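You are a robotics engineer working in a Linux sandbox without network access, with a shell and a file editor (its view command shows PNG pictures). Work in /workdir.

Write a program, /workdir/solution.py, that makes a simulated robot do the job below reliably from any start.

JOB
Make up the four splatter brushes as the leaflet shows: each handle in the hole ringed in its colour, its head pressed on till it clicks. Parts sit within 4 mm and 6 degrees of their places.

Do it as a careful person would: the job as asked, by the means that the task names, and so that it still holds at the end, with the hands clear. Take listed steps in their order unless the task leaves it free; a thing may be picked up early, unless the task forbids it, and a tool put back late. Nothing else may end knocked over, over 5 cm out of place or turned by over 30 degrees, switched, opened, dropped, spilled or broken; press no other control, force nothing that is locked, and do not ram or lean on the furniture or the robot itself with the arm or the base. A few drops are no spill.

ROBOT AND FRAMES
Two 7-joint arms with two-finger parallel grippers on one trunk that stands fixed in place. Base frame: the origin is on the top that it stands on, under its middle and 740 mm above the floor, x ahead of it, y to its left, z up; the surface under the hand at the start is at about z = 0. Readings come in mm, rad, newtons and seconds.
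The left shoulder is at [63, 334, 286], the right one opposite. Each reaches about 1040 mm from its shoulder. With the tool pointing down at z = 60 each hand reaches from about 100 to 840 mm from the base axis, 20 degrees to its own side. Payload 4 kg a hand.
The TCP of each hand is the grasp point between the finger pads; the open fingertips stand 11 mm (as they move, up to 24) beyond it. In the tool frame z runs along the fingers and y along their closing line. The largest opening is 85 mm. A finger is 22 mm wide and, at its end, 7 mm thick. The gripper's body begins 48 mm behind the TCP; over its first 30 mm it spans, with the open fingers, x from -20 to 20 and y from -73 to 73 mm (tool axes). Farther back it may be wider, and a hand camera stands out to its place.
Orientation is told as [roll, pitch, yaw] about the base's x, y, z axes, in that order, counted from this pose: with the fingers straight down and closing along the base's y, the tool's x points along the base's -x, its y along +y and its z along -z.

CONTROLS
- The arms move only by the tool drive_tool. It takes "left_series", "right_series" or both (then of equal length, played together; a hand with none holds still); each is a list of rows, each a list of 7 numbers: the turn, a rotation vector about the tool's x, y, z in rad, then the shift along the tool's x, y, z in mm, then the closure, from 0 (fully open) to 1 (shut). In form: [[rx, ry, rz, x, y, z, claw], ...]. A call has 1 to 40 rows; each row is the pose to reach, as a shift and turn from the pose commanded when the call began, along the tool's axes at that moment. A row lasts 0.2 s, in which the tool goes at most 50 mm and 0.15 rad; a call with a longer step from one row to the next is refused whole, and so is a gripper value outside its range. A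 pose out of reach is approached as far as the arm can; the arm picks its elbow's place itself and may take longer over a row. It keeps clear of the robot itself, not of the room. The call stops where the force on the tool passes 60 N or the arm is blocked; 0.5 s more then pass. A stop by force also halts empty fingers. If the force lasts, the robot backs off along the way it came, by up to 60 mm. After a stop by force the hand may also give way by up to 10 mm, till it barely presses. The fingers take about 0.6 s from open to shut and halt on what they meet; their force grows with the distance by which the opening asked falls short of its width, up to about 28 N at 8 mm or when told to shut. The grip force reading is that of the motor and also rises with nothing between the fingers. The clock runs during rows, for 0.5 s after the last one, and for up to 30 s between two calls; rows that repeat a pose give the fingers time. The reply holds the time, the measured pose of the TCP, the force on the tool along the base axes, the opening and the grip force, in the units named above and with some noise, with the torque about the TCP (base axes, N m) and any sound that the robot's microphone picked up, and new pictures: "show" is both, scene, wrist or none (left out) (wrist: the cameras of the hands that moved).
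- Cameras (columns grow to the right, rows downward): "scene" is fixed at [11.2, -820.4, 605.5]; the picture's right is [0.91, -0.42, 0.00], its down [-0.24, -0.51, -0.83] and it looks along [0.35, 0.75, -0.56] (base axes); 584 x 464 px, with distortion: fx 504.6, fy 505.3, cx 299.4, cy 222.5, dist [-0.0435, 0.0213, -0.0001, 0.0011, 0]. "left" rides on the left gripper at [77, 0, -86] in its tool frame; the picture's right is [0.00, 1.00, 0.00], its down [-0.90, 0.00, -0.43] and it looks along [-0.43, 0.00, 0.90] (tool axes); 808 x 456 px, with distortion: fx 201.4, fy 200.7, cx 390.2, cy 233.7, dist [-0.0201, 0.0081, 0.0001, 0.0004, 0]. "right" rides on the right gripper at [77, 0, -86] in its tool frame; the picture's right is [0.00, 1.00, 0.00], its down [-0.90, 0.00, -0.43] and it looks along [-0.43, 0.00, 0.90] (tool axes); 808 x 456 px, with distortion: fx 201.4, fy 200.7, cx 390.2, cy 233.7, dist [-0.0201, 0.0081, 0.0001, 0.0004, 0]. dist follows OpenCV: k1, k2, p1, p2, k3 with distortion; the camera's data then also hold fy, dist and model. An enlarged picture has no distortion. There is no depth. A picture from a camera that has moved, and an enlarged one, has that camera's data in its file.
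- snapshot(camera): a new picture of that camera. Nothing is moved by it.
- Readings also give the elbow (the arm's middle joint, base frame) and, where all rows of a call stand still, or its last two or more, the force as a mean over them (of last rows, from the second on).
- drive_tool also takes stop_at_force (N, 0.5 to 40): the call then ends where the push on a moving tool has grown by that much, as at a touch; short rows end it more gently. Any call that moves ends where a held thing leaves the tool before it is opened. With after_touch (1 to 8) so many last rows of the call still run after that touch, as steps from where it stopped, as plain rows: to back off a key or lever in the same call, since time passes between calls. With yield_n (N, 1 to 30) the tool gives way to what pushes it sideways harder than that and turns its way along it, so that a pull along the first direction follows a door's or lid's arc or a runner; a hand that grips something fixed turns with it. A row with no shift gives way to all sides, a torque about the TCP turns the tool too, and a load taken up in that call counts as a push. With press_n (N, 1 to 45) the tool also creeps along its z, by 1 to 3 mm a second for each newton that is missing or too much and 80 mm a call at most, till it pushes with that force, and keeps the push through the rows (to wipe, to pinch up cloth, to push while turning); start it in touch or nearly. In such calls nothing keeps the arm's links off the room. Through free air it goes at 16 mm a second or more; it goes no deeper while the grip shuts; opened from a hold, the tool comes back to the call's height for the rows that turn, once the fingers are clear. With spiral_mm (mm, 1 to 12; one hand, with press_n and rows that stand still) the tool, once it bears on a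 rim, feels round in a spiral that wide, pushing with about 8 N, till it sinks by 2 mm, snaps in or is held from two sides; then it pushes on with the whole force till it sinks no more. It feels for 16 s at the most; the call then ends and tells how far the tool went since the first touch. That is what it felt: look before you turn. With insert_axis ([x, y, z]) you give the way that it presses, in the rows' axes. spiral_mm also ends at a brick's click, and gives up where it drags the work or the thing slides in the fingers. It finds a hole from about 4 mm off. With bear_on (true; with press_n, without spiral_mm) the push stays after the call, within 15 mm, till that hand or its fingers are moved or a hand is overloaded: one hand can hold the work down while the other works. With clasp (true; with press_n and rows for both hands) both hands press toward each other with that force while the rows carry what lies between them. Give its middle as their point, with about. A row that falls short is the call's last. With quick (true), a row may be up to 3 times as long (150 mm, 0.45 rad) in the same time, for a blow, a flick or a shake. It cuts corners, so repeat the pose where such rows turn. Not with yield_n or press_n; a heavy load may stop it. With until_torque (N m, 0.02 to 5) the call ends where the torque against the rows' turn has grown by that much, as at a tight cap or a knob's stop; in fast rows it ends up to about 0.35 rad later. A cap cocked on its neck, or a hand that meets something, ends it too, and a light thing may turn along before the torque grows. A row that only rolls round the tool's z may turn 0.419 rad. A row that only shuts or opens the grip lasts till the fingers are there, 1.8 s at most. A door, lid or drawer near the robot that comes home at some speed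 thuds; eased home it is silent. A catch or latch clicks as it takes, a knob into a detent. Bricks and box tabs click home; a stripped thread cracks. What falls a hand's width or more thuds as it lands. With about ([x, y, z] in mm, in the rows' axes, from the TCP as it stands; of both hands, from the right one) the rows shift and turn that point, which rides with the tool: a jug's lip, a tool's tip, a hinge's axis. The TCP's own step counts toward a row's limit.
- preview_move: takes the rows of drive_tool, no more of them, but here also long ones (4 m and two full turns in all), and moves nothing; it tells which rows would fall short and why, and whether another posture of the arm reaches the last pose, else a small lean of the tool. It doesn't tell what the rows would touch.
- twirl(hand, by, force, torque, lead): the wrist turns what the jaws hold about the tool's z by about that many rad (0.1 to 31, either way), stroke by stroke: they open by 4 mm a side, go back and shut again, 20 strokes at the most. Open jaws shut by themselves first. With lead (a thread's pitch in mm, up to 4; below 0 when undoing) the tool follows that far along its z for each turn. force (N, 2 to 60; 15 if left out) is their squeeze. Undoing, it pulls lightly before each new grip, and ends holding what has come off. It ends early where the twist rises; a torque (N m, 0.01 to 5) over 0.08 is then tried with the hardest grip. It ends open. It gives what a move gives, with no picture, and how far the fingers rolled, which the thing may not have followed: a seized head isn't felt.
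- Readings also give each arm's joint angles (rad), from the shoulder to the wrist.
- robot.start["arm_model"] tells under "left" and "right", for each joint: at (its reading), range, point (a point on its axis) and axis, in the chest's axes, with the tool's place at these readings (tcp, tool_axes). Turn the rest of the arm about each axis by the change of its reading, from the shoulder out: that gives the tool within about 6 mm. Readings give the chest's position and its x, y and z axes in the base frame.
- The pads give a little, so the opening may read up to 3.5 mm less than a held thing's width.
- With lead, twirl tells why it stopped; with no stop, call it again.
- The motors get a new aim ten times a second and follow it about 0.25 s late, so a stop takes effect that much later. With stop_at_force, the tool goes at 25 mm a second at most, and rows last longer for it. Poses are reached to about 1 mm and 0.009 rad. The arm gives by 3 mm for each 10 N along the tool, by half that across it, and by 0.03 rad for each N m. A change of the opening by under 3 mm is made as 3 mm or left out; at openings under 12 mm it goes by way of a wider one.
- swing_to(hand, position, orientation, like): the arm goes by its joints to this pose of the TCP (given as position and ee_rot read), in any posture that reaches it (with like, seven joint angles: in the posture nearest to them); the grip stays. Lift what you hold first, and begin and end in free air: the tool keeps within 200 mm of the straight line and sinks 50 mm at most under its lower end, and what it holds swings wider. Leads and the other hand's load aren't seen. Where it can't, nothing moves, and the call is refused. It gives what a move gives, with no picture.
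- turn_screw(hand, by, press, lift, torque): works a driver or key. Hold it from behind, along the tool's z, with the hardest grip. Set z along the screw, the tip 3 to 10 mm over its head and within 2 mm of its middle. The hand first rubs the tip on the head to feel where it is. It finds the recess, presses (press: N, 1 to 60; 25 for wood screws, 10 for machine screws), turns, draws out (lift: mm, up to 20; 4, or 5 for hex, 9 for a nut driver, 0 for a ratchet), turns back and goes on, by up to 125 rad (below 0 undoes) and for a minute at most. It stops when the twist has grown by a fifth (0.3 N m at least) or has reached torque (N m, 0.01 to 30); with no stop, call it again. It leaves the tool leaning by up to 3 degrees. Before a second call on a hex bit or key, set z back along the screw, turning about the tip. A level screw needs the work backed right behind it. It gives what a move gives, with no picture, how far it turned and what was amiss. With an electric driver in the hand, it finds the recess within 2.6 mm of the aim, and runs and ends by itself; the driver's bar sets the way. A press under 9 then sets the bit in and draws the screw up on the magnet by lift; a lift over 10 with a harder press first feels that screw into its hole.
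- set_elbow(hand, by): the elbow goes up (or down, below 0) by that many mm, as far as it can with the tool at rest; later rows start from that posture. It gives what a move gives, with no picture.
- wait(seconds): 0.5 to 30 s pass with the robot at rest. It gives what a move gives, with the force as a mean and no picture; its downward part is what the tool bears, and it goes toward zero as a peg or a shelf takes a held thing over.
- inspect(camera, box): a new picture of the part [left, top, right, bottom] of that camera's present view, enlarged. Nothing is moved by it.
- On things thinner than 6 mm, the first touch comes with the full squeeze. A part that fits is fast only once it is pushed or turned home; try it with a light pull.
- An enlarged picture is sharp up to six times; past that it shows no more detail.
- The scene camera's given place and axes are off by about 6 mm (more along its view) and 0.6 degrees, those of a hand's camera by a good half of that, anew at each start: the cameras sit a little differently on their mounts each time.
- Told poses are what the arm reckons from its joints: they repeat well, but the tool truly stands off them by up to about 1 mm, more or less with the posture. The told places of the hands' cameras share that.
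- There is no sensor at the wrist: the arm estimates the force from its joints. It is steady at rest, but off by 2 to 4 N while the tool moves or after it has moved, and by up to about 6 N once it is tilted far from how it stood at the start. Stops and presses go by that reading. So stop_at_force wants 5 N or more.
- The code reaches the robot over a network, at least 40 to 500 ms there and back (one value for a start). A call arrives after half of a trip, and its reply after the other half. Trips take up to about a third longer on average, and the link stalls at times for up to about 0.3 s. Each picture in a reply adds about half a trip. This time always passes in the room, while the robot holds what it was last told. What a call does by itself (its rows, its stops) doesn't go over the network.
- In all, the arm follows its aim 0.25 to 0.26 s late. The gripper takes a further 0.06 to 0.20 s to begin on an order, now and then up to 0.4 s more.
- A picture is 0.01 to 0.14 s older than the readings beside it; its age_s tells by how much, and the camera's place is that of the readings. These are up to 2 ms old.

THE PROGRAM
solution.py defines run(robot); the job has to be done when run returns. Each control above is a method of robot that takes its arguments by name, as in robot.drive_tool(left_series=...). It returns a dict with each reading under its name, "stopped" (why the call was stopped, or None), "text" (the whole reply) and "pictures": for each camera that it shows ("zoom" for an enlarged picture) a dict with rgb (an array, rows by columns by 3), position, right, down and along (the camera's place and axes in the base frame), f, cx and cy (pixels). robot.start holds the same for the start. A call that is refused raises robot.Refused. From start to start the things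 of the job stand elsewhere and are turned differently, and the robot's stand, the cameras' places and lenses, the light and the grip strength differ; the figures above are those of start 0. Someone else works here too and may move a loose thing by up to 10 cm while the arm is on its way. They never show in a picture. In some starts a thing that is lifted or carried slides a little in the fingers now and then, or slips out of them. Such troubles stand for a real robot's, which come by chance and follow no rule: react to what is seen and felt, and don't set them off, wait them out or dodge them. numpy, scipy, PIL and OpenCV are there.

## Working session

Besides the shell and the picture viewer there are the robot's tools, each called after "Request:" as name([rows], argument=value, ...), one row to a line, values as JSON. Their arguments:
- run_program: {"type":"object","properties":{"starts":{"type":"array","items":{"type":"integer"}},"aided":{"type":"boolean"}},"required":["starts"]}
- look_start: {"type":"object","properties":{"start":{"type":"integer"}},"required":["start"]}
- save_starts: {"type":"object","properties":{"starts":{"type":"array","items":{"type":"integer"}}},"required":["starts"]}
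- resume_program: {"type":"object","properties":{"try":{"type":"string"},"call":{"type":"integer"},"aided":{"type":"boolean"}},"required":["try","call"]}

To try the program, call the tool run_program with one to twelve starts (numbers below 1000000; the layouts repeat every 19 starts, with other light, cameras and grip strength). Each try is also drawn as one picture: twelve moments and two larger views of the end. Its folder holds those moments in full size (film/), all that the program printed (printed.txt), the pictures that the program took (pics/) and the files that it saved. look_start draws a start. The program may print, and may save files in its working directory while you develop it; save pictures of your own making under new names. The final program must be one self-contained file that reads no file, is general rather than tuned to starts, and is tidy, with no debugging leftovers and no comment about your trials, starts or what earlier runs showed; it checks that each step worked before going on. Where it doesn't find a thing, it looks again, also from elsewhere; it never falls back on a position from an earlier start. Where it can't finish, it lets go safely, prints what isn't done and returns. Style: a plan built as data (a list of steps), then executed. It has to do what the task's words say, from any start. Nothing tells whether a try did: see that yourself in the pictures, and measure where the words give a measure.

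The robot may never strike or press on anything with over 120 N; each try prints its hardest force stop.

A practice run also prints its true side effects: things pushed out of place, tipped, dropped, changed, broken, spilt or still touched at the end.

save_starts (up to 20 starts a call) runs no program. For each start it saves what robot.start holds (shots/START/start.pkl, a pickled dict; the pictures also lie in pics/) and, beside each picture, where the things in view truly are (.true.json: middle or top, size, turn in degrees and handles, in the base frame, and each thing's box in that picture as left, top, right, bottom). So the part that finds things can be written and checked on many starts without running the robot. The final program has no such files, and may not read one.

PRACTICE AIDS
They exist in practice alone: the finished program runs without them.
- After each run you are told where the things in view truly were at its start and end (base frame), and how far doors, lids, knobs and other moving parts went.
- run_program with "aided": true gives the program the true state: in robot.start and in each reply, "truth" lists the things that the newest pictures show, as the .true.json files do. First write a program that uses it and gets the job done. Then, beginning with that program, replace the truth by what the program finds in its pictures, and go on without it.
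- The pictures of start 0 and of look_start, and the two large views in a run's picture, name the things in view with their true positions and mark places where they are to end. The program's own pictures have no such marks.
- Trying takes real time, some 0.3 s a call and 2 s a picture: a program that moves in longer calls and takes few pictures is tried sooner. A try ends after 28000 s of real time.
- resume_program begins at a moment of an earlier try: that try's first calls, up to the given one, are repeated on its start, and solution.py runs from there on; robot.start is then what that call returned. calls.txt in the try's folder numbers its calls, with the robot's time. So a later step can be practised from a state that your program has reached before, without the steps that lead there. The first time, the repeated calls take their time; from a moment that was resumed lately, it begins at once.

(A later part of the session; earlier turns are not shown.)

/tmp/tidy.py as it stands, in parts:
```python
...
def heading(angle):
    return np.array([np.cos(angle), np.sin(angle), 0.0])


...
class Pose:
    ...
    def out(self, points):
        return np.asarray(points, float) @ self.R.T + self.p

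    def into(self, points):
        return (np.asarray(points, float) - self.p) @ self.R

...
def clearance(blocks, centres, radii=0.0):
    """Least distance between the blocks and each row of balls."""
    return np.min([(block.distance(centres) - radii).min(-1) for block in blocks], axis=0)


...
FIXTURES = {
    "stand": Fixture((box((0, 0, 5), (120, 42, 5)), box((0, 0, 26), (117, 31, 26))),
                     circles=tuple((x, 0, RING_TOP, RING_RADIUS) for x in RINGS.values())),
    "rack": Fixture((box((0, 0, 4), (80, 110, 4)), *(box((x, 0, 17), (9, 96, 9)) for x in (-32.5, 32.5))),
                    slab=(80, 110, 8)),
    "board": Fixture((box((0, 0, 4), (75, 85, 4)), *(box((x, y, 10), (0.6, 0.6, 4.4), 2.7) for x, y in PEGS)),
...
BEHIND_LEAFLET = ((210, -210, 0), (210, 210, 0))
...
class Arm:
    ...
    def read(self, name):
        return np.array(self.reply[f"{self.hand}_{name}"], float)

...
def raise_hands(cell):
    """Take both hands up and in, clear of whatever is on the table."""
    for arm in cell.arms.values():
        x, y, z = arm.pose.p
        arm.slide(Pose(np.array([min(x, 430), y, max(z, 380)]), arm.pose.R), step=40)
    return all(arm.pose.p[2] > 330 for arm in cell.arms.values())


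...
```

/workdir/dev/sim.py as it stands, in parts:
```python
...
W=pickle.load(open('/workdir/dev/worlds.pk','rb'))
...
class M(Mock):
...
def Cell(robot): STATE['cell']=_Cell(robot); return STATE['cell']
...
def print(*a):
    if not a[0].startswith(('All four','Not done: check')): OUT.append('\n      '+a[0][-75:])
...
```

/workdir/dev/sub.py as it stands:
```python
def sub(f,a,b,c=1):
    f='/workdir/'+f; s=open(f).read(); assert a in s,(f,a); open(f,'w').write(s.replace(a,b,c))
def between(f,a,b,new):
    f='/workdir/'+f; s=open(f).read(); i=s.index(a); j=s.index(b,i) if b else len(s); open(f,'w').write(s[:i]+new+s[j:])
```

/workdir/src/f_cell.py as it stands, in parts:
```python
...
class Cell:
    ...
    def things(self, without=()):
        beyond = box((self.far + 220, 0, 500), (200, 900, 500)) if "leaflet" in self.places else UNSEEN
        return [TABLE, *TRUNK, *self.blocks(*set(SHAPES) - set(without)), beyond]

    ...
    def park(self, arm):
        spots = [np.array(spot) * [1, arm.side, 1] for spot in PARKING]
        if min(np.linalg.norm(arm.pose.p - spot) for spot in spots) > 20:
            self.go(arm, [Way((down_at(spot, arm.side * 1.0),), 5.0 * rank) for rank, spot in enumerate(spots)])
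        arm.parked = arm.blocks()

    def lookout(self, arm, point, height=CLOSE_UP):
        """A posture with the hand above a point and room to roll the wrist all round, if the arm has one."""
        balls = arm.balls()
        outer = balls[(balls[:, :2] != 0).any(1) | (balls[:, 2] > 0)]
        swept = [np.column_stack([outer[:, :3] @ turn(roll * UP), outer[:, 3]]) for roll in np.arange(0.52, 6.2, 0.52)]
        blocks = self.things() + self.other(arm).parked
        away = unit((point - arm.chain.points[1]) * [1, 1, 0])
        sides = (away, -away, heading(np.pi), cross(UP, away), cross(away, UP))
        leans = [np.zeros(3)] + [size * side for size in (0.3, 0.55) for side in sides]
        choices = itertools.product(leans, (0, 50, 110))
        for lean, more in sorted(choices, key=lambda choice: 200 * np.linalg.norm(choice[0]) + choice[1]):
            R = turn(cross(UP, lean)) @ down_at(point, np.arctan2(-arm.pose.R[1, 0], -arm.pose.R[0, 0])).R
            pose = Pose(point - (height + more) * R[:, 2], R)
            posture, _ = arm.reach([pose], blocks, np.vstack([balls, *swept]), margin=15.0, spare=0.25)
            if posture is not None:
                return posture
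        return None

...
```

```bash
cd /workdir && cat src/g_holds.py src/i_work.py
```

```text
# ---------------------------------------------------------------- ways to hold a part

@dataclass(frozen=True)
class Grip:
    """A family of holds, each entry from the best choice to the worst.

    slants: degrees between the fingers and the part's axis, and whether the camera is on the
    side of its upper (1) or lower (-1) end; depths: how far the pads reach past the axis;
    fronts: how far they stay from the lower end; openings: of the fingers on their way there;
    widths: the least and the most that they may read once they are shut.
    """
    slants: tuple
    depths: tuple
    fronts: tuple
    openings: tuple
    widths: tuple

    def span(self, part):
        return 2 * part.radii(12.0)[1]

    def settled(self, held):
        """A pose in the hand as the pads leave it: the axis midway between them, a blade flat against them."""
        return Pose(held.p * [1, 0, 1], axes_from(held.axis * [1, 0, 1], held.R[:, 0] * [1, self is not BLADE_GRIP, 1]))

    def holds(self, part, pose):
        """For each way to turn the hand to a part: (cost, opening, tool pose) of its holds, cheapest first."""
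        if abs(pose.axis[2]) > 0.9:
            above, rolls, roll_cost = pose.R[:, 0], range(0, 360, 180 if self is BLADE_GRIP else 45), 0.0
        else:
            above, rolls, roll_cost = unit(UP - pose.axis[2] * pose.axis), (0, 10, -10, 20, -20, 32, -32), 0.25
        for (i, (slant, camera)), (j, roll) in itertools.product(enumerate(self.slants), enumerate(rolls)):
            out = turn(np.radians(roll) * pose.axis) @ above
            sin, cos = np.sin(np.radians(slant)), np.cos(np.radians(slant))
            R = axes_from(-cos * pose.axis - sin * out, camera * (sin * pose.axis - cos * out))
            holds = []
            for choice in itertools.product(*map(enumerate, (self.depths, self.fronts, self.openings))):
                ranks, (depth, front, opening) = zip(*choice)
                tips = pose.along(front + PAD_HALF * sin) + (PAD_HALF * abs(cos) - depth) * out
                corner = front + PAD_HALF * sin * (1 + np.sign(round(cos, 3)))
                bite = depth - max(-corner, corner - part.barrel, 0) * abs(cos) / max(sin, 1e-9)
                cost = 0.3 * i + roll_cost * j + np.dot(ranks, (0.8, 0.4, 1.2))
                if bite > 2.2 or slant == 0:
                    holds.append((cost, opening, Pose(tips - PAD_TIP * R[:, 2], R)))
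            yield sorted(holds, key=lambda hold: hold[0])


class EndGrip(Grip):
    """Holds with a pad on each end of a lying head: slants lean the hand round it, fronts shift the hand across it."""

    def span(self, part):
        return part.length

    def settled(self, held):
        return held

    def holds(self, part, pose):
        if part is HANDLE or abs(pose.axis[2]) > 0.4:
            return
        axis, tip = unit(pose.axis * [1, 1, 0]), PAD_TIP - drawn_back(part.length)
        middle = np.r_[pose.along(part.length / 2)[:2], min(pose.p[2], pose.along(part.length)[2])]
        for i, (slant, camera) in enumerate(self.slants):
            out = turn(np.radians(slant) * axis) @ UP
            R = axes_from(-out, camera * cross(axis, out))
            holds = [(0.2 * i + 0.8 * j + 0.3 * k, opening, Pose(middle + (tip - depth) * out + front * R[:, 0], R))
                     for j, depth in enumerate(self.depths) for k, front in enumerate(self.fronts)
                     for opening in self.openings]
            yield sorted(holds, key=lambda hold: hold[0])


# A slanting hold lets the hand take a lying part and turn it upright.
HANDLE_GRIP = Grip(slants=((45, -1), (52, -1), (38, -1), (60, -1)),
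                   depths=(11, 8, 5.5, 4), fronts=(54, 47, 61, 40, 70), openings=(28, 21), widths=(11, 16))
RAISING_GRIP = Grip(slants=((60, 1), (55, 1), (65, 1), (45, -1), (40, -1)),
                    depths=(6.5, 5.5, 4.5, 3.5), fronts=(2.5, 4.5), openings=(28, 23), widths=(14.5, 19.8))
# Any hold will do to move a part out of a tight corner, even one by its ends where no finger fits behind it.
FREEING_GRIPS = (Grip(slants=tuple(itertools.product((90, 70, 110, 125, 140), (1, -1))),
                      depths=(5, 3.5, 2.5), fronts=(0, 6, -6, 14, -12, 30), openings=(28, 23), widths=(3, 22)),
                 EndGrip(slants=tuple(itertools.product((0, 12, -12, 25, -25, 38, -38), (1, -1))),
                         depths=(5, 3.5, 2, 1, 0), fronts=(0, 3, -3, 6, -6, 8, -8), openings=(70,), widths=(46, 61)))
# Just above a ferrule's taper the pads cannot slide down under a push, and they set a blade square.
BLADE_GRIP = Grip(slants=((0, 1),), depths=(PAD_HALF,), fronts=(32,), openings=(28,), widths=(2.2, 7.5))
FITTING_GRIPS = {
    "flat": BLADE_GRIP,
    "stencil": replace(BLADE_GRIP, fronts=(7,), openings=(32,), widths=(15.5, 20)),
    "fan": BLADE_GRIP,
    "round": replace(BLADE_GRIP, widths=(7.8, 13)),
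    **dict.fromkeys(RINGS, HANDLE_GRIP),
}


def free_holds(grip, part, pose, blocks):
    """For each way to turn the hand, the best hold that it can come down to without touching anything else."""
    blocks = [block for block in blocks if block.distance(pose.p) < 350]
    near = [TABLE] + [block for block in blocks if block.distance(pose.along(part.length / 2)) < 90]
    bodies = {opening: (hand_balls(opening), finger_points(grip.span(part), opening)) for opening in grip.openings}
    backs = np.array([0, 5, 12, 25, 45])[:, None, None] * UP
    for holds in grip.holds(part, pose):
        best = (np.inf,)
        for cost, opening, tool in itertools.takewhile(lambda hold: hold[0] < best[0], holds):
            balls, points = bodies[opening]
            gap = clearance(near, tool.out(points - backs)).min()
            if gap > 0.8 and clearance(blocks, tool.out(balls[:, :3] - backs), balls[:, 3]).min() > 3:
                best = min(best, (cost + 2 * max(2 - gap, 0), opening, tool), key=lambda hold: hold[0])
        if best[0] < np.inf:
            yield best


# ---------------------------------------------------------------- handling the parts

STAND_OFF, LIFT, RELEASE = 45.0, 60.0, 14.0
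FULL_PRESS, SIDE_PRESS = 30.0, 6.0
FAIR_COST, LAST_RESORT = 4.5, 6.5


def ways_to_put(held, opening, targets):
    """Ways that bring a part, held so, straight down to each of some (cost, pose)."""
    tools = [(cost, target @ held.inverse()) for cost, target in targets]
    return [Way((tool.shifted((LIFT + 30) * UP), tool.shifted(45 * UP), tool,
                 tool.shifted(25 * UP - STAND_OFF * tool.axis)), cost, opening) for cost, tool in tools]


def way_to_take(tool, cost, opening):
    near = tool.shifted(-STAND_OFF * tool.axis)
    return Way((near.shifted(40 * UP), near, tool, tool.shifted(LIFT * UP)), cost, opening)


def seat(cell, name):
    """Where a part belongs: a handle in its hole, a head on its handle's shoulder."""
    return cell.places["stand"] @ level(RINGS[BRUSHES.get(name, name)], 0, HOLE_FLOOR + SHOULDER * (name in HEADS), 0)


def headings(place, count):
    return [place @ level(0, 0, 0, yaw) for yaw in np.arange(count) * 2 * np.pi / count]


def fitted_poses(cell, name):
    """(cost, pose) for each way that a part may be turned on its seat."""
    return [(0, pose) for pose in headings(seat(cell, name), 2 if SHAPES[name].bladed else 8 if name in HEADS else 16)]


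def grips_for(name, pose):
    """The grips that a part can be taken in, the most useful first."""
    fitting = [FITTING_GRIPS[name]] if name in RINGS or is_upright(pose) else []
    return fitting + [RAISING_GRIP] * (name in HEADS) + list(FREEING_GRIPS)


def best_take(cell, arm, name, pose, grips, limit=np.inf, onward=True):
    """The cost and the particulars of the cheapest way to take a part.

    Its fitting grip counts only if the part can be brought onward to its seat in it.
    Earlier grips and this arm are preferred; the choice grows freer with each failed try.
    """
    def later(way):
        if grip is not FITTING_GRIPS[name] or not onward:
            return 0.0
        puts = ways_to_put(way.there.inverse() @ pose, grip.widths[1] + RELEASE, fitted_poses(cell, name))
        return 0.0 if any(choose(taker, [put], blocks, 2.0)[1] for put in puts) else np.inf

    things, best = cell.things([name]), (limit, None)
    for rank, grip in enumerate(grips):
        if LAST_RESORT * rank > best[0]:
            break
        holds = list(free_holds(grip, SHAPES[name], pose, things))
        for taker, extra in ((arm, LAST_RESORT * rank), (cell.other(arm), LAST_RESORT * rank + 2.5)):
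            blocks = things + cell.other(taker).parked
            ways = [way_to_take(tool, cost + extra + arm.rng.uniform(0, 3 * cell.misses[name]), opening)
                    for cost, opening, tool in holds]
            cost, way, posture = choose(taker, ways, blocks, 2.0, best[0], later)
            if way is not None:
                best = (cost, (taker, grip, way, posture))
    return best


def take(cell, name, arm, grip, way, posture):
    """Come down on a part, aim once more by a close picture and shut the fingers on it."""
    part, last = SHAPES[name], cell.places[name]
    cell.misses[name] += 1
    cell.travel(cell.use(arm), posture)
    arm.opening = way.opening
    arm.glide(way.poses[1])
    middle = last.along(part.length / 2)
    pose, fit = fit_outline(part, last, [arm.look(middle, 1.5 * part.length)],
                            freedoms(np.diag([1.0, 1.0, 0.3]), [0.02 * UP]), middle, (3.5,))
    note("pregrasp", name, (fit, arm.side, way.cost, np.degrees(angle_between(-way.there.axis, last.axis)), *last.into(pose.p)), pose)  #dbg
    if fit < FAINT_FIT:
        raise Trouble(f"the {label(name)} is no longer where it was")
    arm.glide(pose @ last.inverse() @ way.there)
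    arm.grip(0)
    note("shut", name, (arm.width, *arm.read("ft_force")), pose)  #dbg
    del cell.places[name]
    if not grip.widths[0] < arm.width < grip.widths[1]:
        arm.grip(way.opening)
        raise Trouble(f"the fingers did not shut on the {label(name)}")
    arm.load, arm.hold, arm.held = name, grip, grip.settled(arm.pose.inverse() @ pose)
    arm.deliveries, arm.clicked, cell.misses[name] = 0, False, 0
    if grip is not grips_for(name, last)[0]:
        cell.awkward.append(middle)
    return arm


def check_hold(arm):
    if arm.width < 1.8:
        name, arm.load = arm.load, None
        raise Trouble(f"the {label(name)} slipped out of the fingers")


def pinch_point(held):
    return held.along(held.into([0, 0, PAD_TIP - 10])[2])


def slipped(held, swivel, slide=0.0):
    """A pose in the hand once it has turned between the pads and slid along its axis."""
    pivot, spin = pinch_point(held), turn([0, swivel, 0])
    return Pose(pivot - spin @ pivot + slide * held.axis, spin) @ held


def gauge(arm):
    """Measure anew how the load sits in the fingers; returns the view, or None if the load is not made out in it."""
    def fit_after(swivel=0.0, slide=0.0):
        guess = tool @ slipped(before, swivel, slide)
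        pose, fit = fit_outline(part, guess, [view], basis, tool.out(pinch_point(before)), (4, 2))
        # Seen end on, a part has so few edges that it fits too easily.
        sidelong = np.sin(angle_between(pose.axis, pose.along(20) - view.camera.p))
        return pose, fit * min(0.6 + 1.4 * sidelong, 1)

    check_hold(arm)
    part, tool, before = SHAPES[arm.load], arm.pose, arm.held
    view = arm.look(tool.out(before.along(0.2 * part.length)), 1.7 * part.length)
    (x, y, z), along = tool.R.T, tool.R @ before.axis
    across, swing = (2.5, 0.04) if part is HANDLE else (0.6, 0.05)
    basis = freedoms([4.0 * along, 0.3 * y, across * cross(along, y)], [0.01 * x, swing * y, 0.01 * z])
    pose, fit = fit_after()
    pose, fit = best_of([(pose, fit + 0.03), *map(fit_after, (0.15, -0.15, 0.35, -0.35)),
                         *(fit_after(slide=slide) for slide in (-24, -16, -8, 6, 16))])
    if fit < LEAST_FIT:
        pose, fit = best_of(fit_after(swivel, slide) for swivel in np.arange(-1.5, 1.6, 0.15) for slide in (0, -12))
    held = tool.inverse() @ pose
    note("gauge", arm.load, (fit, *(held.p - arm.held.p), np.degrees(turn_between(arm.held.R, held.R))[1]), pose)  #dbg
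    if fit < LEAST_FIT:
        return None
    arm.held = held
    if angle_between(held.axis, before.axis) > 0.25:
        raise Trouble(f"the {label(arm.load)} has turned in the fingers")
    return view


def carry(cell, arm, targets, **options):
    """Carry the load to above the best of some (cost, pose), and return that pose."""
    check_hold(arm)
    way = cell.go(arm, ways_to_put(arm.held, arm.width + RELEASE, targets), margin=2.0, **options)
    check_hold(arm)
    return way.there @ arm.held


def least_turned(target, arm, bladed=False):
    """The pose that lays the load's axis, and maybe its blade, along a target's with the least turn."""
    x = (arm.pose @ arm.held).R[:, 0]
    return Pose(target.p, axes_from(target.axis, target.R[:, 0] * np.sign(x @ target.R[:, 0]) if bladed else x))


def draw_back(arm):
    """Take the empty hand away along its fingers, and open it wide."""
    arm.glide(arm.pose.shifted(-STAND_OFF * arm.pose.axis))
    arm.glide(arm.pose.shifted(25 * UP))
    arm.grip(FULL_OPENING)


def let_go(cell, arm):
    """Stop pushing, open the fingers, note where the load was left and draw back."""
    check_hold(arm)
    arm.slide(arm.pose)
    cell.places[arm.load], arm.load = arm.pose @ arm.held, None
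    arm.grip(arm.width + RELEASE)
    draw_back(arm)


def free_spots(cell, arm, room):
    """(cost, place) of the handiest places on the bare mat that have this much room round them."""
    spots, bare = cell.bare
    gap = np.minimum(bare, clearance(cell.things()[1:], spots[:, None] + 10 * UP))
    own, other = (np.linalg.norm((spots - either.chain.points[1])[:, :2], axis=1) for either in (arm, cell.other(arm)))
    y = spots[:, 1]
    edge = np.min([y - y.min(), y.max() - y, cell.far - spots[:, 0] - 5], axis=0)
    cost = (np.linalg.norm(spots - arm.pose.p, axis=1) / 200 + np.abs(own - 450) / 150
            + np.maximum(room + 30 - gap, 0) / 15 + np.maximum(300 - other, 0) / 20 + np.maximum(170 - edge, 0) / 40
            + sum(4.0 * (np.linalg.norm(spots - place, axis=1) < 60) for place in cell.awkward))
    chosen = []
    for k in np.argsort(cost):
        if gap[k] > room and spots[k, 0] > 240 and all(np.linalg.norm(spots[k] - spot) > 70 for _, spot in chosen):
            chosen.append((cost[k], spots[k]))
    return chosen[:5]


def places_to_stand(cell, arm):
    return [(cost, pose) for cost, spot in free_spots(cell, arm, 55) for pose in headings(level(*spot, 0), 8)]


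def places_to_lay(cell, arm):
    """Poses for the load to lie on the mat with the hand above it, its upper end more or less towards the shoulder."""
    part, targets = SHAPES[arm.load], []
    rolled = Pose(np.zeros(3), axes_from(UP, arm.held.R.T @ [0.01, 0, -1])).inverse()
    for cost, spot in free_spots(cell, arm, part.length / 2 + 25):
        inward = np.arctan2(*(arm.chain.points[1] - spot)[1::-1])
        for swerve in (0.3, -0.3, 0.9, -0.9, 1.5, -1.5, 2.3, -2.3):
            axis = heading(inward + swerve)
            foot = spot + part.radii(2.0)[0] * UP - part.length / 2 * axis
            targets.append((cost + 0.3 * abs(swerve), Pose(foot, axes_from(axis - part.dip * UP, UP)) @ rolled))
    return targets


def put_aside(cell, arm):
    """Stand the head in the hand on the mat if its hold allows that, else lay the load there."""
    def later(way):
        pose = way.there @ arm.held
        cost, choice = best_take(cell, arm, arm.load, pose, grips_for(arm.load, pose)[:1], LAST_RESORT)
        return max(cost - FAIR_COST, 0) if choice else LAST_RESORT

    standing = places_to_stand(cell, arm) if arm.load in HEADS and arm.hold not in FREEING_GRIPS else []
    target = carry(cell, arm, standing + [(cost + 20, pose) for cost, pose in places_to_lay(cell, arm)], later=later)
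    arm.glide((target @ arm.held.inverse()).shifted(50 * UP))
    gauge(arm)
    tool = least_turned(target, arm) @ arm.held.inverse()
    if not arm.slide(tool.shifted(16 * UP), step=5.0, stop_at_force=12):
        arm.slide(tool.shifted(-8 * UP), step=1.5, stop_at_force=6)
    note("down", arm.load, (arm.pose.p[2] - tool.p[2], *arm.read("ft_force")), arm.pose @ arm.held)  #dbg
    let_go(cell, arm)


def hover(arm, height, aim):
    """Hold the load a little above the pose that aim finds in a picture, till a new picture asks for no change."""
    for _ in range(4):
        view = gauge(arm)
        if view is None:
            raise Trouble(f"the {label(arm.load)} is not where it was in the fingers")
        tool = aim(view) @ arm.held.inverse()
        goal, here = tool.shifted(height * UP), arm.pose
        if np.linalg.norm(goal.p - here.p) < 3 and np.linalg.norm(turn_between(here.R, goal.R)) < 0.04:
            break
        arm.glide(goal)
    return tool


def sits(pose, place):
    """Whether a part stands at a place."""
    off = place.into(pose.p)
    return np.linalg.norm(off[:2]) < 7 and abs(off[2]) < 3.2 and angle_between(pose.axis, UP) < 0.08


def insert_handle(cell, arm, colour):
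    """Bring the handle in the hand down into its hole."""
    def aim(view):
        stand, fit = fit_level(FIXTURES["stand"], cell.places["stand"], [view], 1.5, (5, 2))
        note("ring", "stand", (fit, *cell.places["stand"].into(stand.p)), stand)  #dbg
        if fit < LEAST_FIT:
            raise Trouble("the stand is no longer where it was")
        hole = stand @ level(RINGS[colour], 0, HOLE_FLOOR, 0)
        if np.linalg.norm(hole.p - seat(cell, colour).p) > 4:
            cell.place_stand(stand)
        return least_turned(hole, arm)

    target = carry(cell, arm, fitted_poses(cell, colour))
    arm.glide((target @ arm.held.inverse()).shifted(68 * UP))
    # A swivel towards the camera hardly shows in a picture, so the later tries allow for one each way.
    for swivel in (0.0, 0.08, -0.11):
        goal = hover(arm, 58, aim) @ arm.held
        arm.held = slipped(arm.held, swivel)
        tool = goal @ arm.held.inverse()
        arm.glide(tool.shifted(40 * UP))
        arm.slide(tool.shifted(-3 * UP), step=3.0, stop_at_force=14)
        note("insert", colour, (arm.pose.p[2] - tool.p[2], *arm.read("ft_force")), arm.pose @ arm.held)  #dbg
        if arm.pose.p[2] < tool.p[2] + 12:
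            return let_go(cell, arm)
        arm.slide(tool.shifted(58 * UP))
    raise Trouble(f"the {colour} handle does not go into its hole")


def mount_head(cell, arm, name, colour):
    """Bring the head in the hand down over the handle's spigot, and press it home."""
    def aim(view):
        last = cell.places[colour]
        basis = freedoms(np.diag([1.5, 1.5, 0.2]), 0.008 * np.eye(3)[:2])
        pose, fit = fit_outline(HANDLE, last, [view], basis, last.along(15), (5, 2))
        note("spigot", colour, (fit, *(pose.along(107) - last.along(107))), pose)  #dbg
        if fit < FAINT_FIT:
            cell.fitted.discard(colour)
            raise Trouble(f"the {colour} handle is no longer where it was")
        cell.places[colour] = pose
        return Pose(pose.along(SHOULDER), target.R)

    target = carry(cell, arm, fitted_poses(cell, name))
    arm.glide((target @ arm.held.inverse()).shifted(48 * UP))
    tool = hover(arm, 32, aim)
    arm.slide(tool.shifted(-1 * UP), step=1.5, stop_at_force=7)
    note("mount", name, (arm.pose.p[2] - tool.p[2], *arm.read("ft_force")), arm.pose @ arm.held)  #dbg
    press_home(cell, arm, tool)


def press_home(cell, arm, tool):
    """Push the head in the hand down a little at a time till it clicks, with the tool near this pose, and let go.

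    A head that is on its spigot without a click is let go of too, as lifting it would draw the handle out.
    """
    rest, home = arm.read("ft_force"), tool @ arm.held
    for _ in range(24):
        push = arm.read("ft_force") - rest
        overdone = np.linalg.norm(push[:2]) > SIDE_PRESS or arm.pose.p[2] < tool.p[2] - 8
        if arm.clicked or push[2] > FULL_PRESS or overdone:
            break
        arm.slide(arm.aim.shifted(-2.4 * UP), step=0.8)
        check_hold(arm)
    note("press", arm.load, (arm.clicked, _, arm.width, *push), arm.pose @ arm.held)  #dbg
    if not arm.clicked:
        gauge(arm)
        if push[2] < 5 or (arm.pose @ arm.held).p[2] > home.p[2] + 9:
            raise Trouble(f"the {label(arm.load)} did not go onto its spigot")
    if arm.clicked or push[2] > FULL_PRESS:
        cell.fitted.add(arm.load)
    let_go(cell, arm)


def reseat_head(cell, arm, name, place):
    """Set a head that is on its spigot straight and press it home, without lifting it."""
    home = name in cell.fitted and sits(cell.places[name], place)
    _, choice = best_take(cell, arm, name, cell.places[name], [FITTING_GRIPS[name]], onward=False)
    if choice is None:
        raise Trouble(f"the {name} head cannot be gripped on its handle")
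    arm = take(cell, name, *choice)
    arm.clicked |= home
    tool = least_turned(place, arm, HEADS[name].bladed) @ arm.held.inverse()
    arm.slide(tool.shifted(((arm.pose @ arm.held).p - place.p) * UP), step=2.0, stop_at_force=12)
    press_home(cell, arm, tool)


def pick_up(cell, arm, name):
    """Lift a part in the most useful hold that its place allows, or else a neighbour that hems it in."""
    def distance(other):
        return np.linalg.norm(cell.places[other].along(30) - cell.places[name].along(30))

    loose = set(cell.places) - set(FIXTURES) - set(cell.in_stand())
    for part in sorted(filter(lambda other: distance(other) < 110, loose | {name}), key=distance):
        pose = cell.places[part]
        _, choice = best_take(cell, arm, part, pose, grips_for(part, pose))
        if choice is not None:
            arm = take(cell, part, *choice)
            cell.fitted.discard(part)
            arm.glide(arm.pose.shifted(LIFT * UP))
            return check_hold(arm)
    raise DeadEnd(f"the {label(name)} cannot be gripped where it is")


def ready_to_deliver(arm, name):
    """Whether the hand has this part in the hold for fitting it, and has not yet failed twice with that hold."""
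    arm.deliveries += 1
    return arm.load == name and arm.hold is FITTING_GRIPS[name] and arm.deliveries <= 2
```

```bash
cd /workdir && cat src/j_plan.py; cat dev/sim.py; sed -n 1,60p dev/mock.py; sed -n 1,134p src/b_shapes.py | grep -n -i -B2 -A6 leaflet
```

```text
# ---------------------------------------------------------------- the job
# Each move brings its step nearer to its goal, and returns True only once the goal is seen to hold.

def raise_hands(cell):
    """Take both hands up and in, clear of whatever is on the table."""
    for arm in cell.arms.values():
        x, y, z = arm.pose.p
        arm.slide(Pose(np.array([min(x, 430), y, max(z, 380)]), arm.pose.R), step=40)
    return all(arm.pose.p[2] > 330 for arm in cell.arms.values())


def set_handle(cell, colour):
    """Fetch a handle, put it in its hole, or see that it stands there."""
    if ready_to_deliver(cell.working, colour):
        insert_handle(cell, cell.working, colour)
    elif cell.working.load:
        put_aside(cell, cell.working)
    elif sits(locate(cell, cell.arms["left"], colour, seat(cell, colour)), seat(cell, colour)):
        cell.fitted.add(colour)
    else:
        pick_up(cell, cell.arms["left"], colour)
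    return colour in cell.fitted


def fit_head(cell, name):
    """Fetch a head, stand it on the mat for a better hold, press it on, or see that it is home and square."""
    colour = BRUSHES[name]
    if colour not in cell.fitted:
        set_handle(cell, colour)
    elif ready_to_deliver(cell.working, name):
        mount_head(cell, cell.working, name, colour)
    elif cell.working.load:
        put_aside(cell, cell.working)
    else:
        pose = locate(cell, cell.arms["right"], name, seat(cell, name))
        place = seat(cell, name)
        twist = np.arcsin(abs(pose.R[:, 0] @ place.R[:, 1])) * HEADS[name].bladed
        if name in cell.fitted and sits(pose, place) and twist < 0.17:
            return True
        if is_upright(pose) and np.linalg.norm(pose.p - place.p) < 18:
            reseat_head(cell, cell.arms["right"], name, place)
        else:
            pick_up(cell, cell.arms["right"], name)
    return False


@dataclass(frozen=True)
class Step:
    """A goal in words, and the move that works towards it."""
    goal: str
    move: object
    details: tuple = ()


PLAN = [
    Step("raise the hands", raise_hands),
    Step("calibrate the right camera", calibrate, ("right",)),
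    Step("calibrate the left camera", calibrate, ("left",)),
    Step("stand the red handle in its hole", set_handle, ("red",)),
    Step("stand the blue handle in its hole", set_handle, ("blue",)),
    Step("stand the black handle in its hole", set_handle, ("black",)),
    Step("stand the yellow handle in its hole", set_handle, ("yellow",)),
    Step("press the flat head onto the red handle", fit_head, ("flat",)),
    Step("press the stencil head onto the blue handle", fit_head, ("stencil",)),
    Step("press the fan head onto the black handle", fit_head, ("fan",)),
    Step("press the round head onto the yellow handle", fit_head, ("round",)),
    Step("check the flat brush once more", fit_head, ("flat",)),
    Step("check the stencil brush once more", fit_head, ("stencil",)),
    Step("check the fan brush once more", fit_head, ("fan",)),
]
MOVES_PER_STEP, DEAD_ENDS_PER_STEP = 40, 5


def get_clear(arm):
    """Take a hand, with or without its load, away from whatever it is near, as far as the arm can."""
    if arm.load and arm.width < 1.8:
        arm.load = None
    with contextlib.suppress(OutOfReach):
        if arm.load:
            arm.glide(arm.pose.shifted(np.clip(260 - arm.pose.p[2], 0, LIFT + 30) * UP))
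        elif arm.pose.p[2] < 230:
            draw_back(arm)
    if not arm.load:
        arm.grip(FULL_OPENING)


def carry_out(cell, step):
    """Repeat a step's move till its goal holds; after any trouble, get clear and look over the table first."""
    dead_ends = 0
    for _ in range(MOVES_PER_STEP):
        try:
            if cell.upset:
                get_clear(cell.working)
                if cell.working.load:
                    survey(cell, cell.working)
                cell.upset = cell.surveyed = False
            if step.move(cell, *step.details):
                return True
        except cell.mishaps as trouble:
            print(f"Trouble while trying to {step.goal}: {trouble}")
            cell.troubles, cell.upset = cell.troubles + 1, True
            dead_ends += isinstance(trouble, DeadEnd)
            if dead_ends == DEAD_ENDS_PER_STEP:
                break
            if cell.troubles > 12: return False  #dbg
    return False


def finish(cell):
    """Put down whatever is still held, and take the hands away."""
    arm = cell.working
    with contextlib.suppress(*cell.mishaps):
        if cell.upset:
            get_clear(arm)
        if arm.load:
            put_aside(cell, arm)
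    with contextlib.suppress(*cell.mishaps):
        if arm.load:
            arm.slide(arm.pose.shifted(-arm.pose.p[2] * UP), step=5.0, stop_at_force=10)
            let_go(cell, arm)
    with contextlib.suppress(*cell.mishaps):
        cell.park(arm)


def run(robot):
    robot = spy(robot)  #dbg
    cell = Cell(robot)
    undone = list(itertools.dropwhile(lambda step: carry_out(cell, step), PLAN))
    finish(cell)
    for step in undone:
        print(f"Not done: {step.goal}")
    if not undone:
        print("All four brushes are made up.")
"""Whole plan on kinematics alone, with perfect sight. usage: sim.py seedbase starts..."""
exec(open("/workdir/dev/mock.py").read())
exec("".join(open(f).read() for f in sorted(glob.glob("/workdir/src/*.py"))))
H={}
for k in (0,1): H.update(pickle.load(open(f'/workdir/dev/heads{k}.pk','rb')))
import os
if not os.path.exists('/workdir/dev/worlds.pk'):
    W={}
    for i in range(19):
        T=pickle.load(open(glob.glob(f'/workdir/runs/{RUNS2[i]}/**/data.pkl',recursive=True)[0],'rb'))['truth']
        W[i]={n:true_pose(n,t) for n,t in T.items() if n in SHAPES}
        for n in HEADS: W[i][n]=Pose(*H[RUNS2[i],n][:2])
        W[i]={n:(p.p,p.R) for n,p in W[i].items()}
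    pickle.dump(W,open('/workdir/dev/worlds.pk','wb'))
W=pickle.load(open('/workdir/dev/worlds.pk','rb'))
LOGQ=[]; ROUTES=[]; OUT=[]; WORLD={}; STATE={}
def note(tag,name,values,pose):
    if tag=='pregrasp': OUT.append("%s%s%.0f/%.1f"%(name[:3],'L' if values[1]>0 else 'R',values[3],values[2]))
def spy(r): return r
class M(Mock):
    low=1e9; high=0
    def put(s,h,q):
        r=Mock.put(s,h,q); r['stopped']=None; r['text']='heard: snap' if STATE.get('press') else ''; return r
    def swing_to(s,hand,position,orientation,like):
        if STATE['cell'].arms[hand].load: s.high=max(s.high,position[2])
        LOGQ.append((s.i,hand,bool(STATE['cell'].arms[hand].load),*position,*like))
        s.swings=getattr(s,'swings',0)+1
        return s.put(hand,np.array(like))
    def drive_tool(s,**k):
        for h in ('left','right'):
            if h+'_series' in k:
                q=np.array(s.r[h+'_joint angles'])[None]; p,R,_,_=s.ch[h].forward(q); P=Pose(p[0],R[0]); ch=s.ch[h]
                for row in k[h+'_series']: q,ok=ch.solve(P@Pose(np.array(row[3:6]),turn(row[:3])),q)
                if not ok[0]: OUT.append('(short)')
                s.put(h,q[0]); c=k[h+'_series'][-1][6]; s.r[h+'_grip_width']=85*(1-c) if c<1 else STATE['w']
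        return s.r
def fit_outline(shape,pose,*a,**k): return pose,0.5
def shaken_fit(part,pose,views): return pose,0.5
def gauge(arm): return 1
def find_fixtures(cell,arm,views):
    cell.places.update({n:WORLD[n] for n in FIXTURES})
    P=np.array(list(itertools.product(range(70,650,18),range(-620,560,18),[0])),float)
    room=np.minimum(clearance([b for n,p in WORLD.items() if n!=arm.load for b in SHAPES[n].blocks(p)],P[:,None]+10*UP),np.minimum(np.minimum(P[:,1]-STATE['edge'],615-P[:,0]),560-P[:,1]))
    cell.note_mat(P[room>12],room[room>12]); cell.far=max(cell.far,*cell.places["leaflet"].out(BEHIND_LEAFLET)[:,0])
def true_mount(views,mount,stand): return mount,stand
def survey(cell,arm,attempt=0):
    overview(cell,arm,attempt); find_fixtures(cell,arm,0); cell.places.update({n:WORLD[n] for n in RINGS if n!=arm.load})
def examine_handle(cell,arm,colour,spot): cell.views(arm,spot,140); cell.places[colour]=WORLD[colour]
def examine_spot(cell,arm,spot):
    cell.views(arm,spot,100); n=min(HEADS,key=lambda n:np.linalg.norm(WORLD[n].along(16)-spot)); cell.places[n]=WORLD[n]
def search_heads(cell,arm,chart,name,afresh):
    for n in HEADS:
        if n not in cell.places: examine_spot(cell,cell.handy(arm,WORLD[n].p),WORLD[n].along(16))
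_take,_let_go,_Cell,_mount=take,let_go,Cell,mount_head
def take(cell,name,arm,grip,way,posture):
    STATE['w']=np.mean(grip.widths); return _take(cell,name,arm,grip,way,posture)
def let_go(cell,arm):
    n=arm.load; p=arm.pose@arm.held
    z=(0 if p.p[2]<10 else 20.5 if n in RINGS else 115.5) if is_upright(p) else (6.7 if n in RINGS else 9.5)
    arm.slide(arm.pose.shifted((z-p.p[2])*UP)); _let_go(cell,arm); WORLD[n]=cell.places[n]
    if z<10: OUT[-1]+=('^' if z==0 else '_')+('(%.0f,%.0f)'%tuple(WORLD[n].p[:2]) if os.environ.get('V') else '')
def press_home(cell,arm,tool): cell.fitted.add(arm.load); let_go(cell,arm)
def Cell(robot): STATE['cell']=_Cell(robot); return STATE['cell']
_route=Arm.route
def route(s,goal,*a):
    r=_route(s,goal,*a); ROUTES.append((s.robot.i,s.hand,s.load,s.posture,r)); return r
Arm.route=route
import builtins
def print(*a):
    if not a[0].startswith(('All four','Not done: check')): OUT.append('\n      '+a[0][-75:])
def scatter(rng):
    for n in (*RINGS,*HEADS):
        if rng.random()<0.5:
            for _ in range(100):
                c=WORLD[n].along(30)+rng.uniform(0,200)*heading(rng.uniform(0,6.3)); c[2]=7.5
                P=lying(c,30,rng.uniform(0,6.3),0.0 if n in RINGS else 0.1)
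                bl=[b for m,p in WORLD.items() if m!=n for b in SHAPES[m].blocks(p)]+[box((435,0,500),(200,900,500)).at(WORLD['leaflet']),*TRUNK]+[rod((63,y,0),(63,y,200),60) for y in(-334,334)]
                if c[0]>110 and c[1]>STATE['edge']+20 and clearance(bl,SHAPES[n].balls(P)[:,:3])>14: WORLD[n]=P; break
if __name__=='__main__':
  seed=int(sys.argv[1])
  for i in map(int,sys.argv[2:]):
    t0=time.time(); OUT.clear(); WORLD.update({n:Pose(*p) for n,p in W[i%19].items()}); m=M(i); i%=19; m.i=i; STATE['edge']={1:-490,2:-490,3:-490,10:-550}.get(i,-600)
    if seed: scatter(np.random.default_rng(seed+i))
    run(m); builtins.print('%2d'%i,' '.join(OUT),'| sw%d hi%.0f %.0fs'%(m.swings,m.high,time.time()-t0),flush=True)

  pickle.dump((LOGQ,ROUTES),open('/tmp/logq%s.pk'%sys.argv[2],'wb'))
from common import *
import json
exec(open('/workdir/dev/dbg.py').read())
def truth_of(s):
    T={}
    for f in glob.glob(f'/workdir/shots/{s}/pics/*.true.json'):
        for t in json.load(open(f))['things']: T[t['name']]=t
    return list(T.values())
class Mock:
    class Refused(Exception): pass
    def __init__(s,n):
        s.start=pickle.load(open(f'/workdir/shots/{n}/start.pkl','rb')); s.start['truth']=truth_of(n); s.r=dict(s.start); s.ch={h:Chain(s.start,h) for h in('left','right')}; s.dist=0; s.n=0
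    def put(s,h,q):
        s.dist+=np.abs(q-s.r[h+'_joint angles']).max(); s.n+=1
        p,R,_,_=s.ch[h].forward(q); s.r=dict(s.r); s.r[h+'_position']=p[0]; s.r[h+'_ee_rot']=Rotation.from_matrix(R[0]@TOOL_DOWN).as_euler('xyz'); s.r[h+'_joint angles']=q; return s.r
    def swing_to(s,hand,position,orientation,like): return s.put(hand,np.array(like))
    def drive_tool(s,**k):
        for h in ('left','right'):
            if h+'_series' in k:
                q=np.array(s.r[h+'_joint angles'])[None]; p,R,_,_=s.ch[h].forward(q); P=Pose(p[0],R[0])
                for row in k[h+'_series']: q,ok=s.ch[h].solve(P@Pose(np.array(row[3:6]),turn(row[:3])),q)
                if not ok[0]: print('   (short)')
                s.put(h,q[0])
        return s.r
    def inspect(s,camera,box): return {'pictures':{'zoom':dict(rgb=np.zeros((8,8,3)),f=1,cx=0,cy=0)}}
125-                     circles=tuple((x, y, 17, 3.2) for x, y in PEGS), slab=(75, 85, 8)),
126-    # A leaning card on a flat base, propped in the middle and open at the sides.
127:    "leaflet": Fixture((Block(Pose(np.array([71.7, 0, 130]), turn([0, 0.47, 0])), (5, 212, 152)),
128-                        box((97, 0, 0), (97, 210, 1)), box((145, 0, 100), (50, 135, 100)))),
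129-}
130:BEHIND_LEAFLET = ((210, -210, 0), (210, 210, 0))
131-# The rim of the stand's foot, which could be taken for the black handle.
132-BLACK_FOOT = Fixture(tuple(box((side * x, side * y, 5), half) for side in (-1, 1)
133-                           for x, y, half in ((0, 36, (120, 6, 5)), (115, 0, (5, 42, 5)))))
134-SHAPES = {**FIXTURES, **HEADS, **dict.fromkeys(RINGS, HANDLE)}
```

```bash
cd /workdir/dev && cat > t58.py <<'E'
"""where on the table is there no lookout"""
exec(open("/workdir/dev/sim.py").read().split("if __name__")[0])
import builtins
for i in map(int,sys.argv[1:]):
    WORLD.update({n:Pose(*p) for n,p in W[i%19].items()}); m=M(i%19); m.i=i; STATE['edge']=-600
    cell=Cell(m); raise_hands(cell); cell.places.update({n:WORLD[n] for n in FIXTURES})
    cell.far=max(cell.places["leaflet"].out(BEHIND_LEAFLET)[:,0])+10; cell.right=-650
    for a in cell.arms.values(): cell.park(a)
    builtins.print('layout',i%19,'far %.0f'%cell.far,'leaflet',cell.places['leaflet'].p,flush=True); t0=time.time()
    for x in np.arange(cell.far-25,60,-55):
        row=''
        for y in np.arange(560,-640,-40):
            p=np.array([x,y,13.])
            if clearance(cell.things()[1:],p[None])<8: row+='#'; continue
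            lf=cell.places['leaflet'].into(p)
            if lf[0]>0 and abs(lf[1])<212: row+='#'; continue
            arms=[cell.arms[h] for h in (('left','right') if y>0 else ('right','left'))]
            row+='.' if any(cell.lookout(a,p) is not None for a in arms) else 'X'
        builtins.print('%4.0f'%x,row,flush=True)
    builtins.print('%.0fs'%(time.time()-t0))
E
export OMP_NUM_THREADS=1; (timeout 500 python t58.py 356 > /tmp/l0.txt 2>&1 & timeout 500 python t58.py 411 > /tmp/l1.txt 2>&1; wait); cat /tmp/l0.txt /tmp/l1.txt
```

```text
layout 14 far 781 leaflet [ 543.87 -129.59    0.  ]
 756 ...........XX###########XX....
 701 ............X##########XX.....
 646 .............##########.......
 591 .............##########.......
 536 ...................####.......
 481 ....................###.......
 426 .......####.........####......
 371 ......#####.##......####......
 316 ......####..#####....##.......
 261 .....#####....####............
 206 ..............................
 151 ..............................
  96 ..............................
66s
layout 12 far 726 leaflet [495.63 -93.05   0.  ]
 701 ..........X###########XX......
 646 ..........X###########X.......
 591 ...........###########........
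 536 ...........###########........
 481 ..............................
 426 .......#.............##.......
 371 ......####....##...####.......
 316 .....#####....##....####......
 261 ....######...###....###.......
 206 ......###....###..............
 151 ..............................
  96 ..............................
56s
```

```bash
cd /workdir && cp -r src old/src_v7 && python - <<'E'
exec(open('/workdir/dev/sub.py').read())
sub('src/f_cell.py','''        leans = [np.zeros(3)] + [size * side for size in (0.3, 0.55) for side in sides]
''','''        leans = [np.zeros(3)] + [size * side for size in (0.3, 0.55) for side in sides]
        leans += [size * heading(np.pi + swerve) for size in (0.6, 0.8) for swerve in (-1.1, -0.7, 0.7, 1.1)]
''')
E
cd dev; sed -i 's/np.arange(cell.far-25,60,-55)/np.arange(cell.far-20,500,-45)/; s/np.arange(560,-640,-40)/np.arange(240,-640,-20)/' t58.py; export OMP_NUM_THREADS=1; (timeout 500 python t58.py 356 > /tmp/l0.txt 2>&1 & timeout 500 python t58.py 411 > /tmp/l1.txt 2>&1; wait); cat /tmp/l0.txt /tmp/l1.txt
```

```text
layout 14 far 781 leaflet [ 543.87 -129.59    0.  ]
 761 .........######################.............
 716 .........#####################..............
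 671 .........#####################..............
 626 .........#####################..............
 581 ........######################..............
 536 ......................########..............
47s
layout 12 far 726 leaflet [495.63 -93.05   0.  ]
 706 ......#####################.................
 661 ......#####################.................
 616 ......#####################.................
 571 ......######################................
 526 ......######################................
49s
```

```bash
cd /workdir && cat dev/mkresume.py dev/resume.py dev/build.sh dev/final.sh; sed -n 350,375p runs/069_start356/calls.txt | cut -c1-150
```

```text
"""usage: mkresume.py RUN CALL heads_done  -> writes dev/resume.py with the program's own knowledge at that call"""
import sys,pickle,glob,numpy as np
D=pickle.load(open(glob.glob(f'/workdir/runs/{sys.argv[1]}*/data.pkl')[0],'rb')); n=int(sys.argv[2]); done=[h for h in sys.argv[3].split(',') if h]
M={}
for p in D['pics']:
    if p['n']<=n: (tp,tR),(cp,cR)=p['tool'],p['camera']; M[p['hand']]=((tR.T@(cp-tp)).tolist(),(tR.T@cR).tolist(),None if p['mat'] is None else np.array(p['mat']).tolist())
P={}
for t in D['notes']:
    if t['n']<=n and (t['tag'],t['name']) in [('calibrated','stand'),('fixture','leaflet'),('fixture','board'),('fixture','rack')]+[('upright',h) for h in done+['red','blue','black','yellow']]: P[t['name']]=(t['pose'][0].tolist(),t['pose'][1].tolist())
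open('/workdir/dev/resume.py','w').write(f'''
_spy = spy
def spy(robot):
    s = _spy(robot)
    s.start = dict(robot.start, pictures={{h: robot.snapshot(camera=h)["pictures"][h] for h in ("left", "right")}})
    return s
def restore(cell):
    for h, (p, R, mat) in {M}.items():
        cell.arms[h].mount = Pose(np.array(p), np.array(R)); cell.arms[h].mat = np.array(mat)
    cell.places.update({{k: Pose(np.array(p), np.array(R)) for k, (p, R) in {P}.items()}})
    cell.fitted |= {{*RINGS, *{done}}}
    cell.troubles = 3; cell.far = max(cell.places['leaflet'].out(BEHIND_LEAFLET)[:, 0]); cell.right = -480.0
    cell.working = cell.arms["right"]; cell.park(cell.arms["left"]); cell.arms["right"].parked = cell.arms["left"].blocks()[:1]
    return True
PLAN[:7] = [Step("restore", restore)]
PLAN[1:1 + {len(done)}] = []
''')

_spy = spy
def spy(robot):
    s = _spy(robot)
    s.start = dict(robot.start, pictures={h: robot.snapshot(camera=h)["pictures"][h] for h in ("left", "right")})
    return s
def restore(cell):
    for h, (p, R, mat) in {'right': ([78.97921122016048, 0.2773499190212865, -86.28366202610933], [[-0.0007733042638714351, -0.9039610306928192, -0.42761414498270683], [0.9999996983972902, -0.0007298901639057479, -0.000265453720640422], [-7.215153945846995e-05, -0.42761422128961596, 0.9039613224828986]], [4.710418701171875, -0.07789813727140427, -0.09751647710800171]), 'left': ([73.79815827421106, -1.197542466594778, -84.58861568792528], [[-0.000279120056398613, -0.9041000973834039, -0.4273206477615058], [0.9999990351159307, 0.00032915869924240055, -0.0013496005918296596], [0.0013608303350784925, -0.4273206121472138, 0.9040991331568284]], [4.716641426086426, -0.1221979483962059, -0.0739777609705925])}.items():
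        cell.arms[h].mount = Pose(np.array(p), np.array(R)); cell.arms[h].mat = np.array(mat)
    cell.places.update({k: Pose(np.array(p), np.array(R)) for k, (p, R) in {'leaflet': ([496.0, -98.0, 0.0], [[0.9987502603949664, -0.049979169270678366, 0.0], [0.049979169270678366, 0.9987502603949664, 0.0], [0.0, 0.0, 1.0000000000000002]]), 'rack': ([297.8054803951955, 274.96741254717375, -0.1096338398954957], [[0.5297074829421244, -0.8481803950311039, 0.0], [0.8481803950311039, 0.5297074829421243, 0.0], [0.0, 0.0, 0.9999999999999998]]), 'board': ([338.06157690661223, -279.2508650262301, -0.012864074539360022], [[-0.20598621133924208, -0.9785548940852038, 0.0], [0.9785548940852037, -0.20598621133924208, 0.0], [0.0, 0.0, 0.9999999999999999]]), 'stand': ([284.8757096614219, -11.371791537368058, 0.09127927919206942], [[0.9817854280873937, 0.18999308723017425, 0.0], [-0.18999308723017427, 0.9817854280873938, 0.0], [0.0, 0.0, 0.9999999999999999]]), 'red': ([197.10381903188662, 6.460385671017936, 20.588128032408804], [[0.559992442414728, 0.828497532073268, 0.0005511686608743856], [-0.8283973095931529, 0.5599348097831188, -0.015195599756791222], [-0.012898135416159815, 0.008052834385961567, 0.9998843882975367]]), 'blue': ([254.75734720619917, -5.853140045283814, 21.245214395408354], [[0.5592293342053759, 0.8289602838628198, 0.009348772234135464], [-0.8290094325347525, 0.5592244453806142, 0.003373493315978137], [-0.0024315699908014784, -0.009636776785758054, 0.9999506087805347]]), 'black': ([313.7667137020359, -16.163647827559, 21.063988495434728], [[0.833420653169767, 0.5525343315644429, 0.010762309822455303], [-0.5525524638215222, 0.8334768070651503, -0.001478786410577026], [-0.00978721588836086, -0.0047142896726067455, 0.9999409911979996]]), 'yellow': ([373.63602276593406, -28.30571119120296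, 20.487540246084407], [[0.9814173638536792, 0.1918729212918401, 0.0021771544344087357], [-0.19188222545754163, 0.9814025499545627, 0.005499681458402635], [-0.0010814249659754753, -0.005815240116979608, 0.9999825065982034]])}.items()})
    cell.fitted |= {*RINGS, *[]}
    cell.troubles = 3; cell.far = max(cell.places['leaflet'].out(BEHIND_LEAFLET)[:, 0]); cell.right = -480.0
    cell.working = cell.arms["right"]; cell.park(cell.arms["left"]); cell.arms["right"].parked = cell.arms["left"].blocks()[:1]
    return True
PLAN[:7] = [Step("restore", restore)]
PLAN[1:1 + 0] = []
#!/bin/bash
# usage: build.sh [extra files appended]
cd /workdir && cat src/*.py "$@" > solution.py && python -c "import ast;ast.parse(open('solution.py').read())" && wc -l solution.py
#!/bin/bash
cd /workdir && cat src/*.py | grep -v '#dbg$' > ${1:-solution.py} && python - ${1:-solution.py} <<'P'
import ast,sys,re,collections,builtins
s=open(sys.argv[1]).read(); t=ast.parse(s)
words=collections.Counter(re.findall(r'[A-Za-z_]\w*',s))
for n in ast.walk(t):
    names=[]
    if isinstance(n,(ast.FunctionDef,ast.ClassDef)): names=[n.name]
    elif isinstance(n,(ast.Import,ast.ImportFrom)): names=[a.asname or a.name for a in n.names]
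    elif isinstance(n,ast.Name) and isinstance(n.ctx,ast.Store): names=[n.id]
    elif isinstance(n,ast.Attribute) and isinstance(n.ctx,ast.Store): names=[n.attr]
    for k in names:
        if words[k]<2 and not k.startswith('__') and k!='run': print('unused',k)
for f in ast.walk(t):
    if isinstance(f,ast.FunctionDef):
        st={n.id for n in ast.walk(f) if isinstance(n,ast.Name) and isinstance(n.ctx,ast.Store)}|{a.arg for a in f.args.args}
        ld={n.id for n in ast.walk(f) if isinstance(n,ast.Name) and isinstance(n.ctx,ast.Load)}
        for k in st-ld-{'_','self'}: print('unused local',f.name,k)
known=set(dir(builtins))|{n.id for n in ast.walk(t) if isinstance(n,ast.Name) and isinstance(n.ctx,ast.Store)}|{n.arg for n in ast.walk(t) if isinstance(n,ast.arg)}|{n.name for n in ast.walk(t) if isinstance(n,(ast.FunctionDef,ast.ClassDef,ast.ExceptHandler))}|{(a.asname or a.name) for n in ast.walk(t) if isinstance(n,(ast.Import,ast.ImportFrom)) for a in n.names}
print('undefined',{n.id for n in ast.walk(t) if isinstance(n,ast.Name)}-known)
L=s.split('\n'); print(len(L),'lines; over 120:',sum(len(l)>120 for l in L),'max',max(map(len,L)))
P
350 1111.5 s drive_tool
351 1115.4 s drive_tool
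352 1116.5 s drive_tool
353 1118.3 s drive_tool
354 1121.0 s drive_tool
355 1123.0 s drive_tool
356 1125.0 s drive_tool
357 1127.7 s drive_tool
358 1128.8 s drive_tool
359 1130.8 s drive_tool
360 1132.4 s drive_tool
361 1133.9 s drive_tool
362 1136.8 s swing_to
363 1139.5 s swing_to
364 1139.9 s inspect
365 1143.7 s swing_to
366 1144.2 s inspect
367 1152.8 s swing_to
368 1161.1 s swing_to
369 1161.5 s inspect
370 1164.2 s swing_to
371 1164.6 s inspect
372 1174.5 s swing_to
373 1179.1 s swing_to
374 1183.8 s swing_to
375 1188.4 s swing_to
```

```bash
cd /workdir && python dev/mkresume.py 069_start356 361 flat && bash dev/build.sh dev/trace.py dev/resume.py
```

```text
1977 solution.py
```

Request:
resume_program(try="069_start356", call=361, aided=true)

```text
start 356: the program ran to its end; ended at 2170 s after 330 calls; force stops 0; side effects: none; picture: runs/070_start356/film.png
truly, at the start (base frame, mm): brush stand middle [301.0, -20.0, 26.0], turned -115.0 degrees; red brush handle middle [371.0, 243.0, 25.0], turned 162.0 degrees; blue brush handle middle [273.0, 276.0, 25.0], turned 162.0 degrees; black brush handle middle [421.0, 227.0, 25.0], turned 162.0 degrees; yellow brush handle middle [322.0, 260.0, 25.0], turned 162.0 degrees; flat brush head middle [457.0, -318.0, 15.0], turned -69.0 degrees; stencil brush head middle [387.0, -375.0, 15.0], turned -58.0 degrees; fan brush head middle [324.0, -224.0, 11.0], turned 68.0 degrees; round brush head middle [307.0, -310.0, 13.0], turned 57.0 degrees; brush leaflet middle [640.0, -138.0, 133.0], turned -95.0 degrees; brush head board middle [398.0, -295.0, 9.0], turned -103.0 degrees; handle board middle [346.0, 251.0, 13.0], turned -108.0 degrees
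truly, at the end (base frame, mm): brush stand middle [301.0, -20.0, 26.0], turned -115.0 degrees; red brush handle middle [338.0, 62.0, 74.0], turned -120.0 degrees; blue brush handle middle [313.0, 7.0, 74.0], turned 15.0 degrees; black brush handle middle [288.0, -48.0, 74.0], turned 13.0 degrees; yellow brush handle middle [263.0, -102.0, 74.0], turned 9.0 degrees; flat brush head middle [338.0, 62.0, 143.0], turned -115.0 degrees; stencil brush head middle [313.0, 7.0, 141.0], turned -97.0 degrees; fan brush head middle [288.0, -48.0, 143.0], turned -115.0 degrees; round brush head middle [263.0, -102.0, 145.0], turned 20.0 degrees; pink silk middle [113.0, 709.0, 17.0], its own corners [[138.0, 771.0, 0.0], [152.0, 641.0, 0.0], [43.0, 609.0, 0.0], [46.0, 822.0, 2.0]], 43% lying open
[90]    STOPPED 90 swing_to stopped (right hand): the held thing left the tool; the commanded pose is now the measured one
[90] Trouble while trying to press the stencil head onto the blue handle: the swing was stopped: stopped (right hand): the held thing left the tool; the commanded pose is now the measured one
[328] All four brushes are made up.
[328] END 328 calls 92 pics 2169.4 s; cpu 92
```

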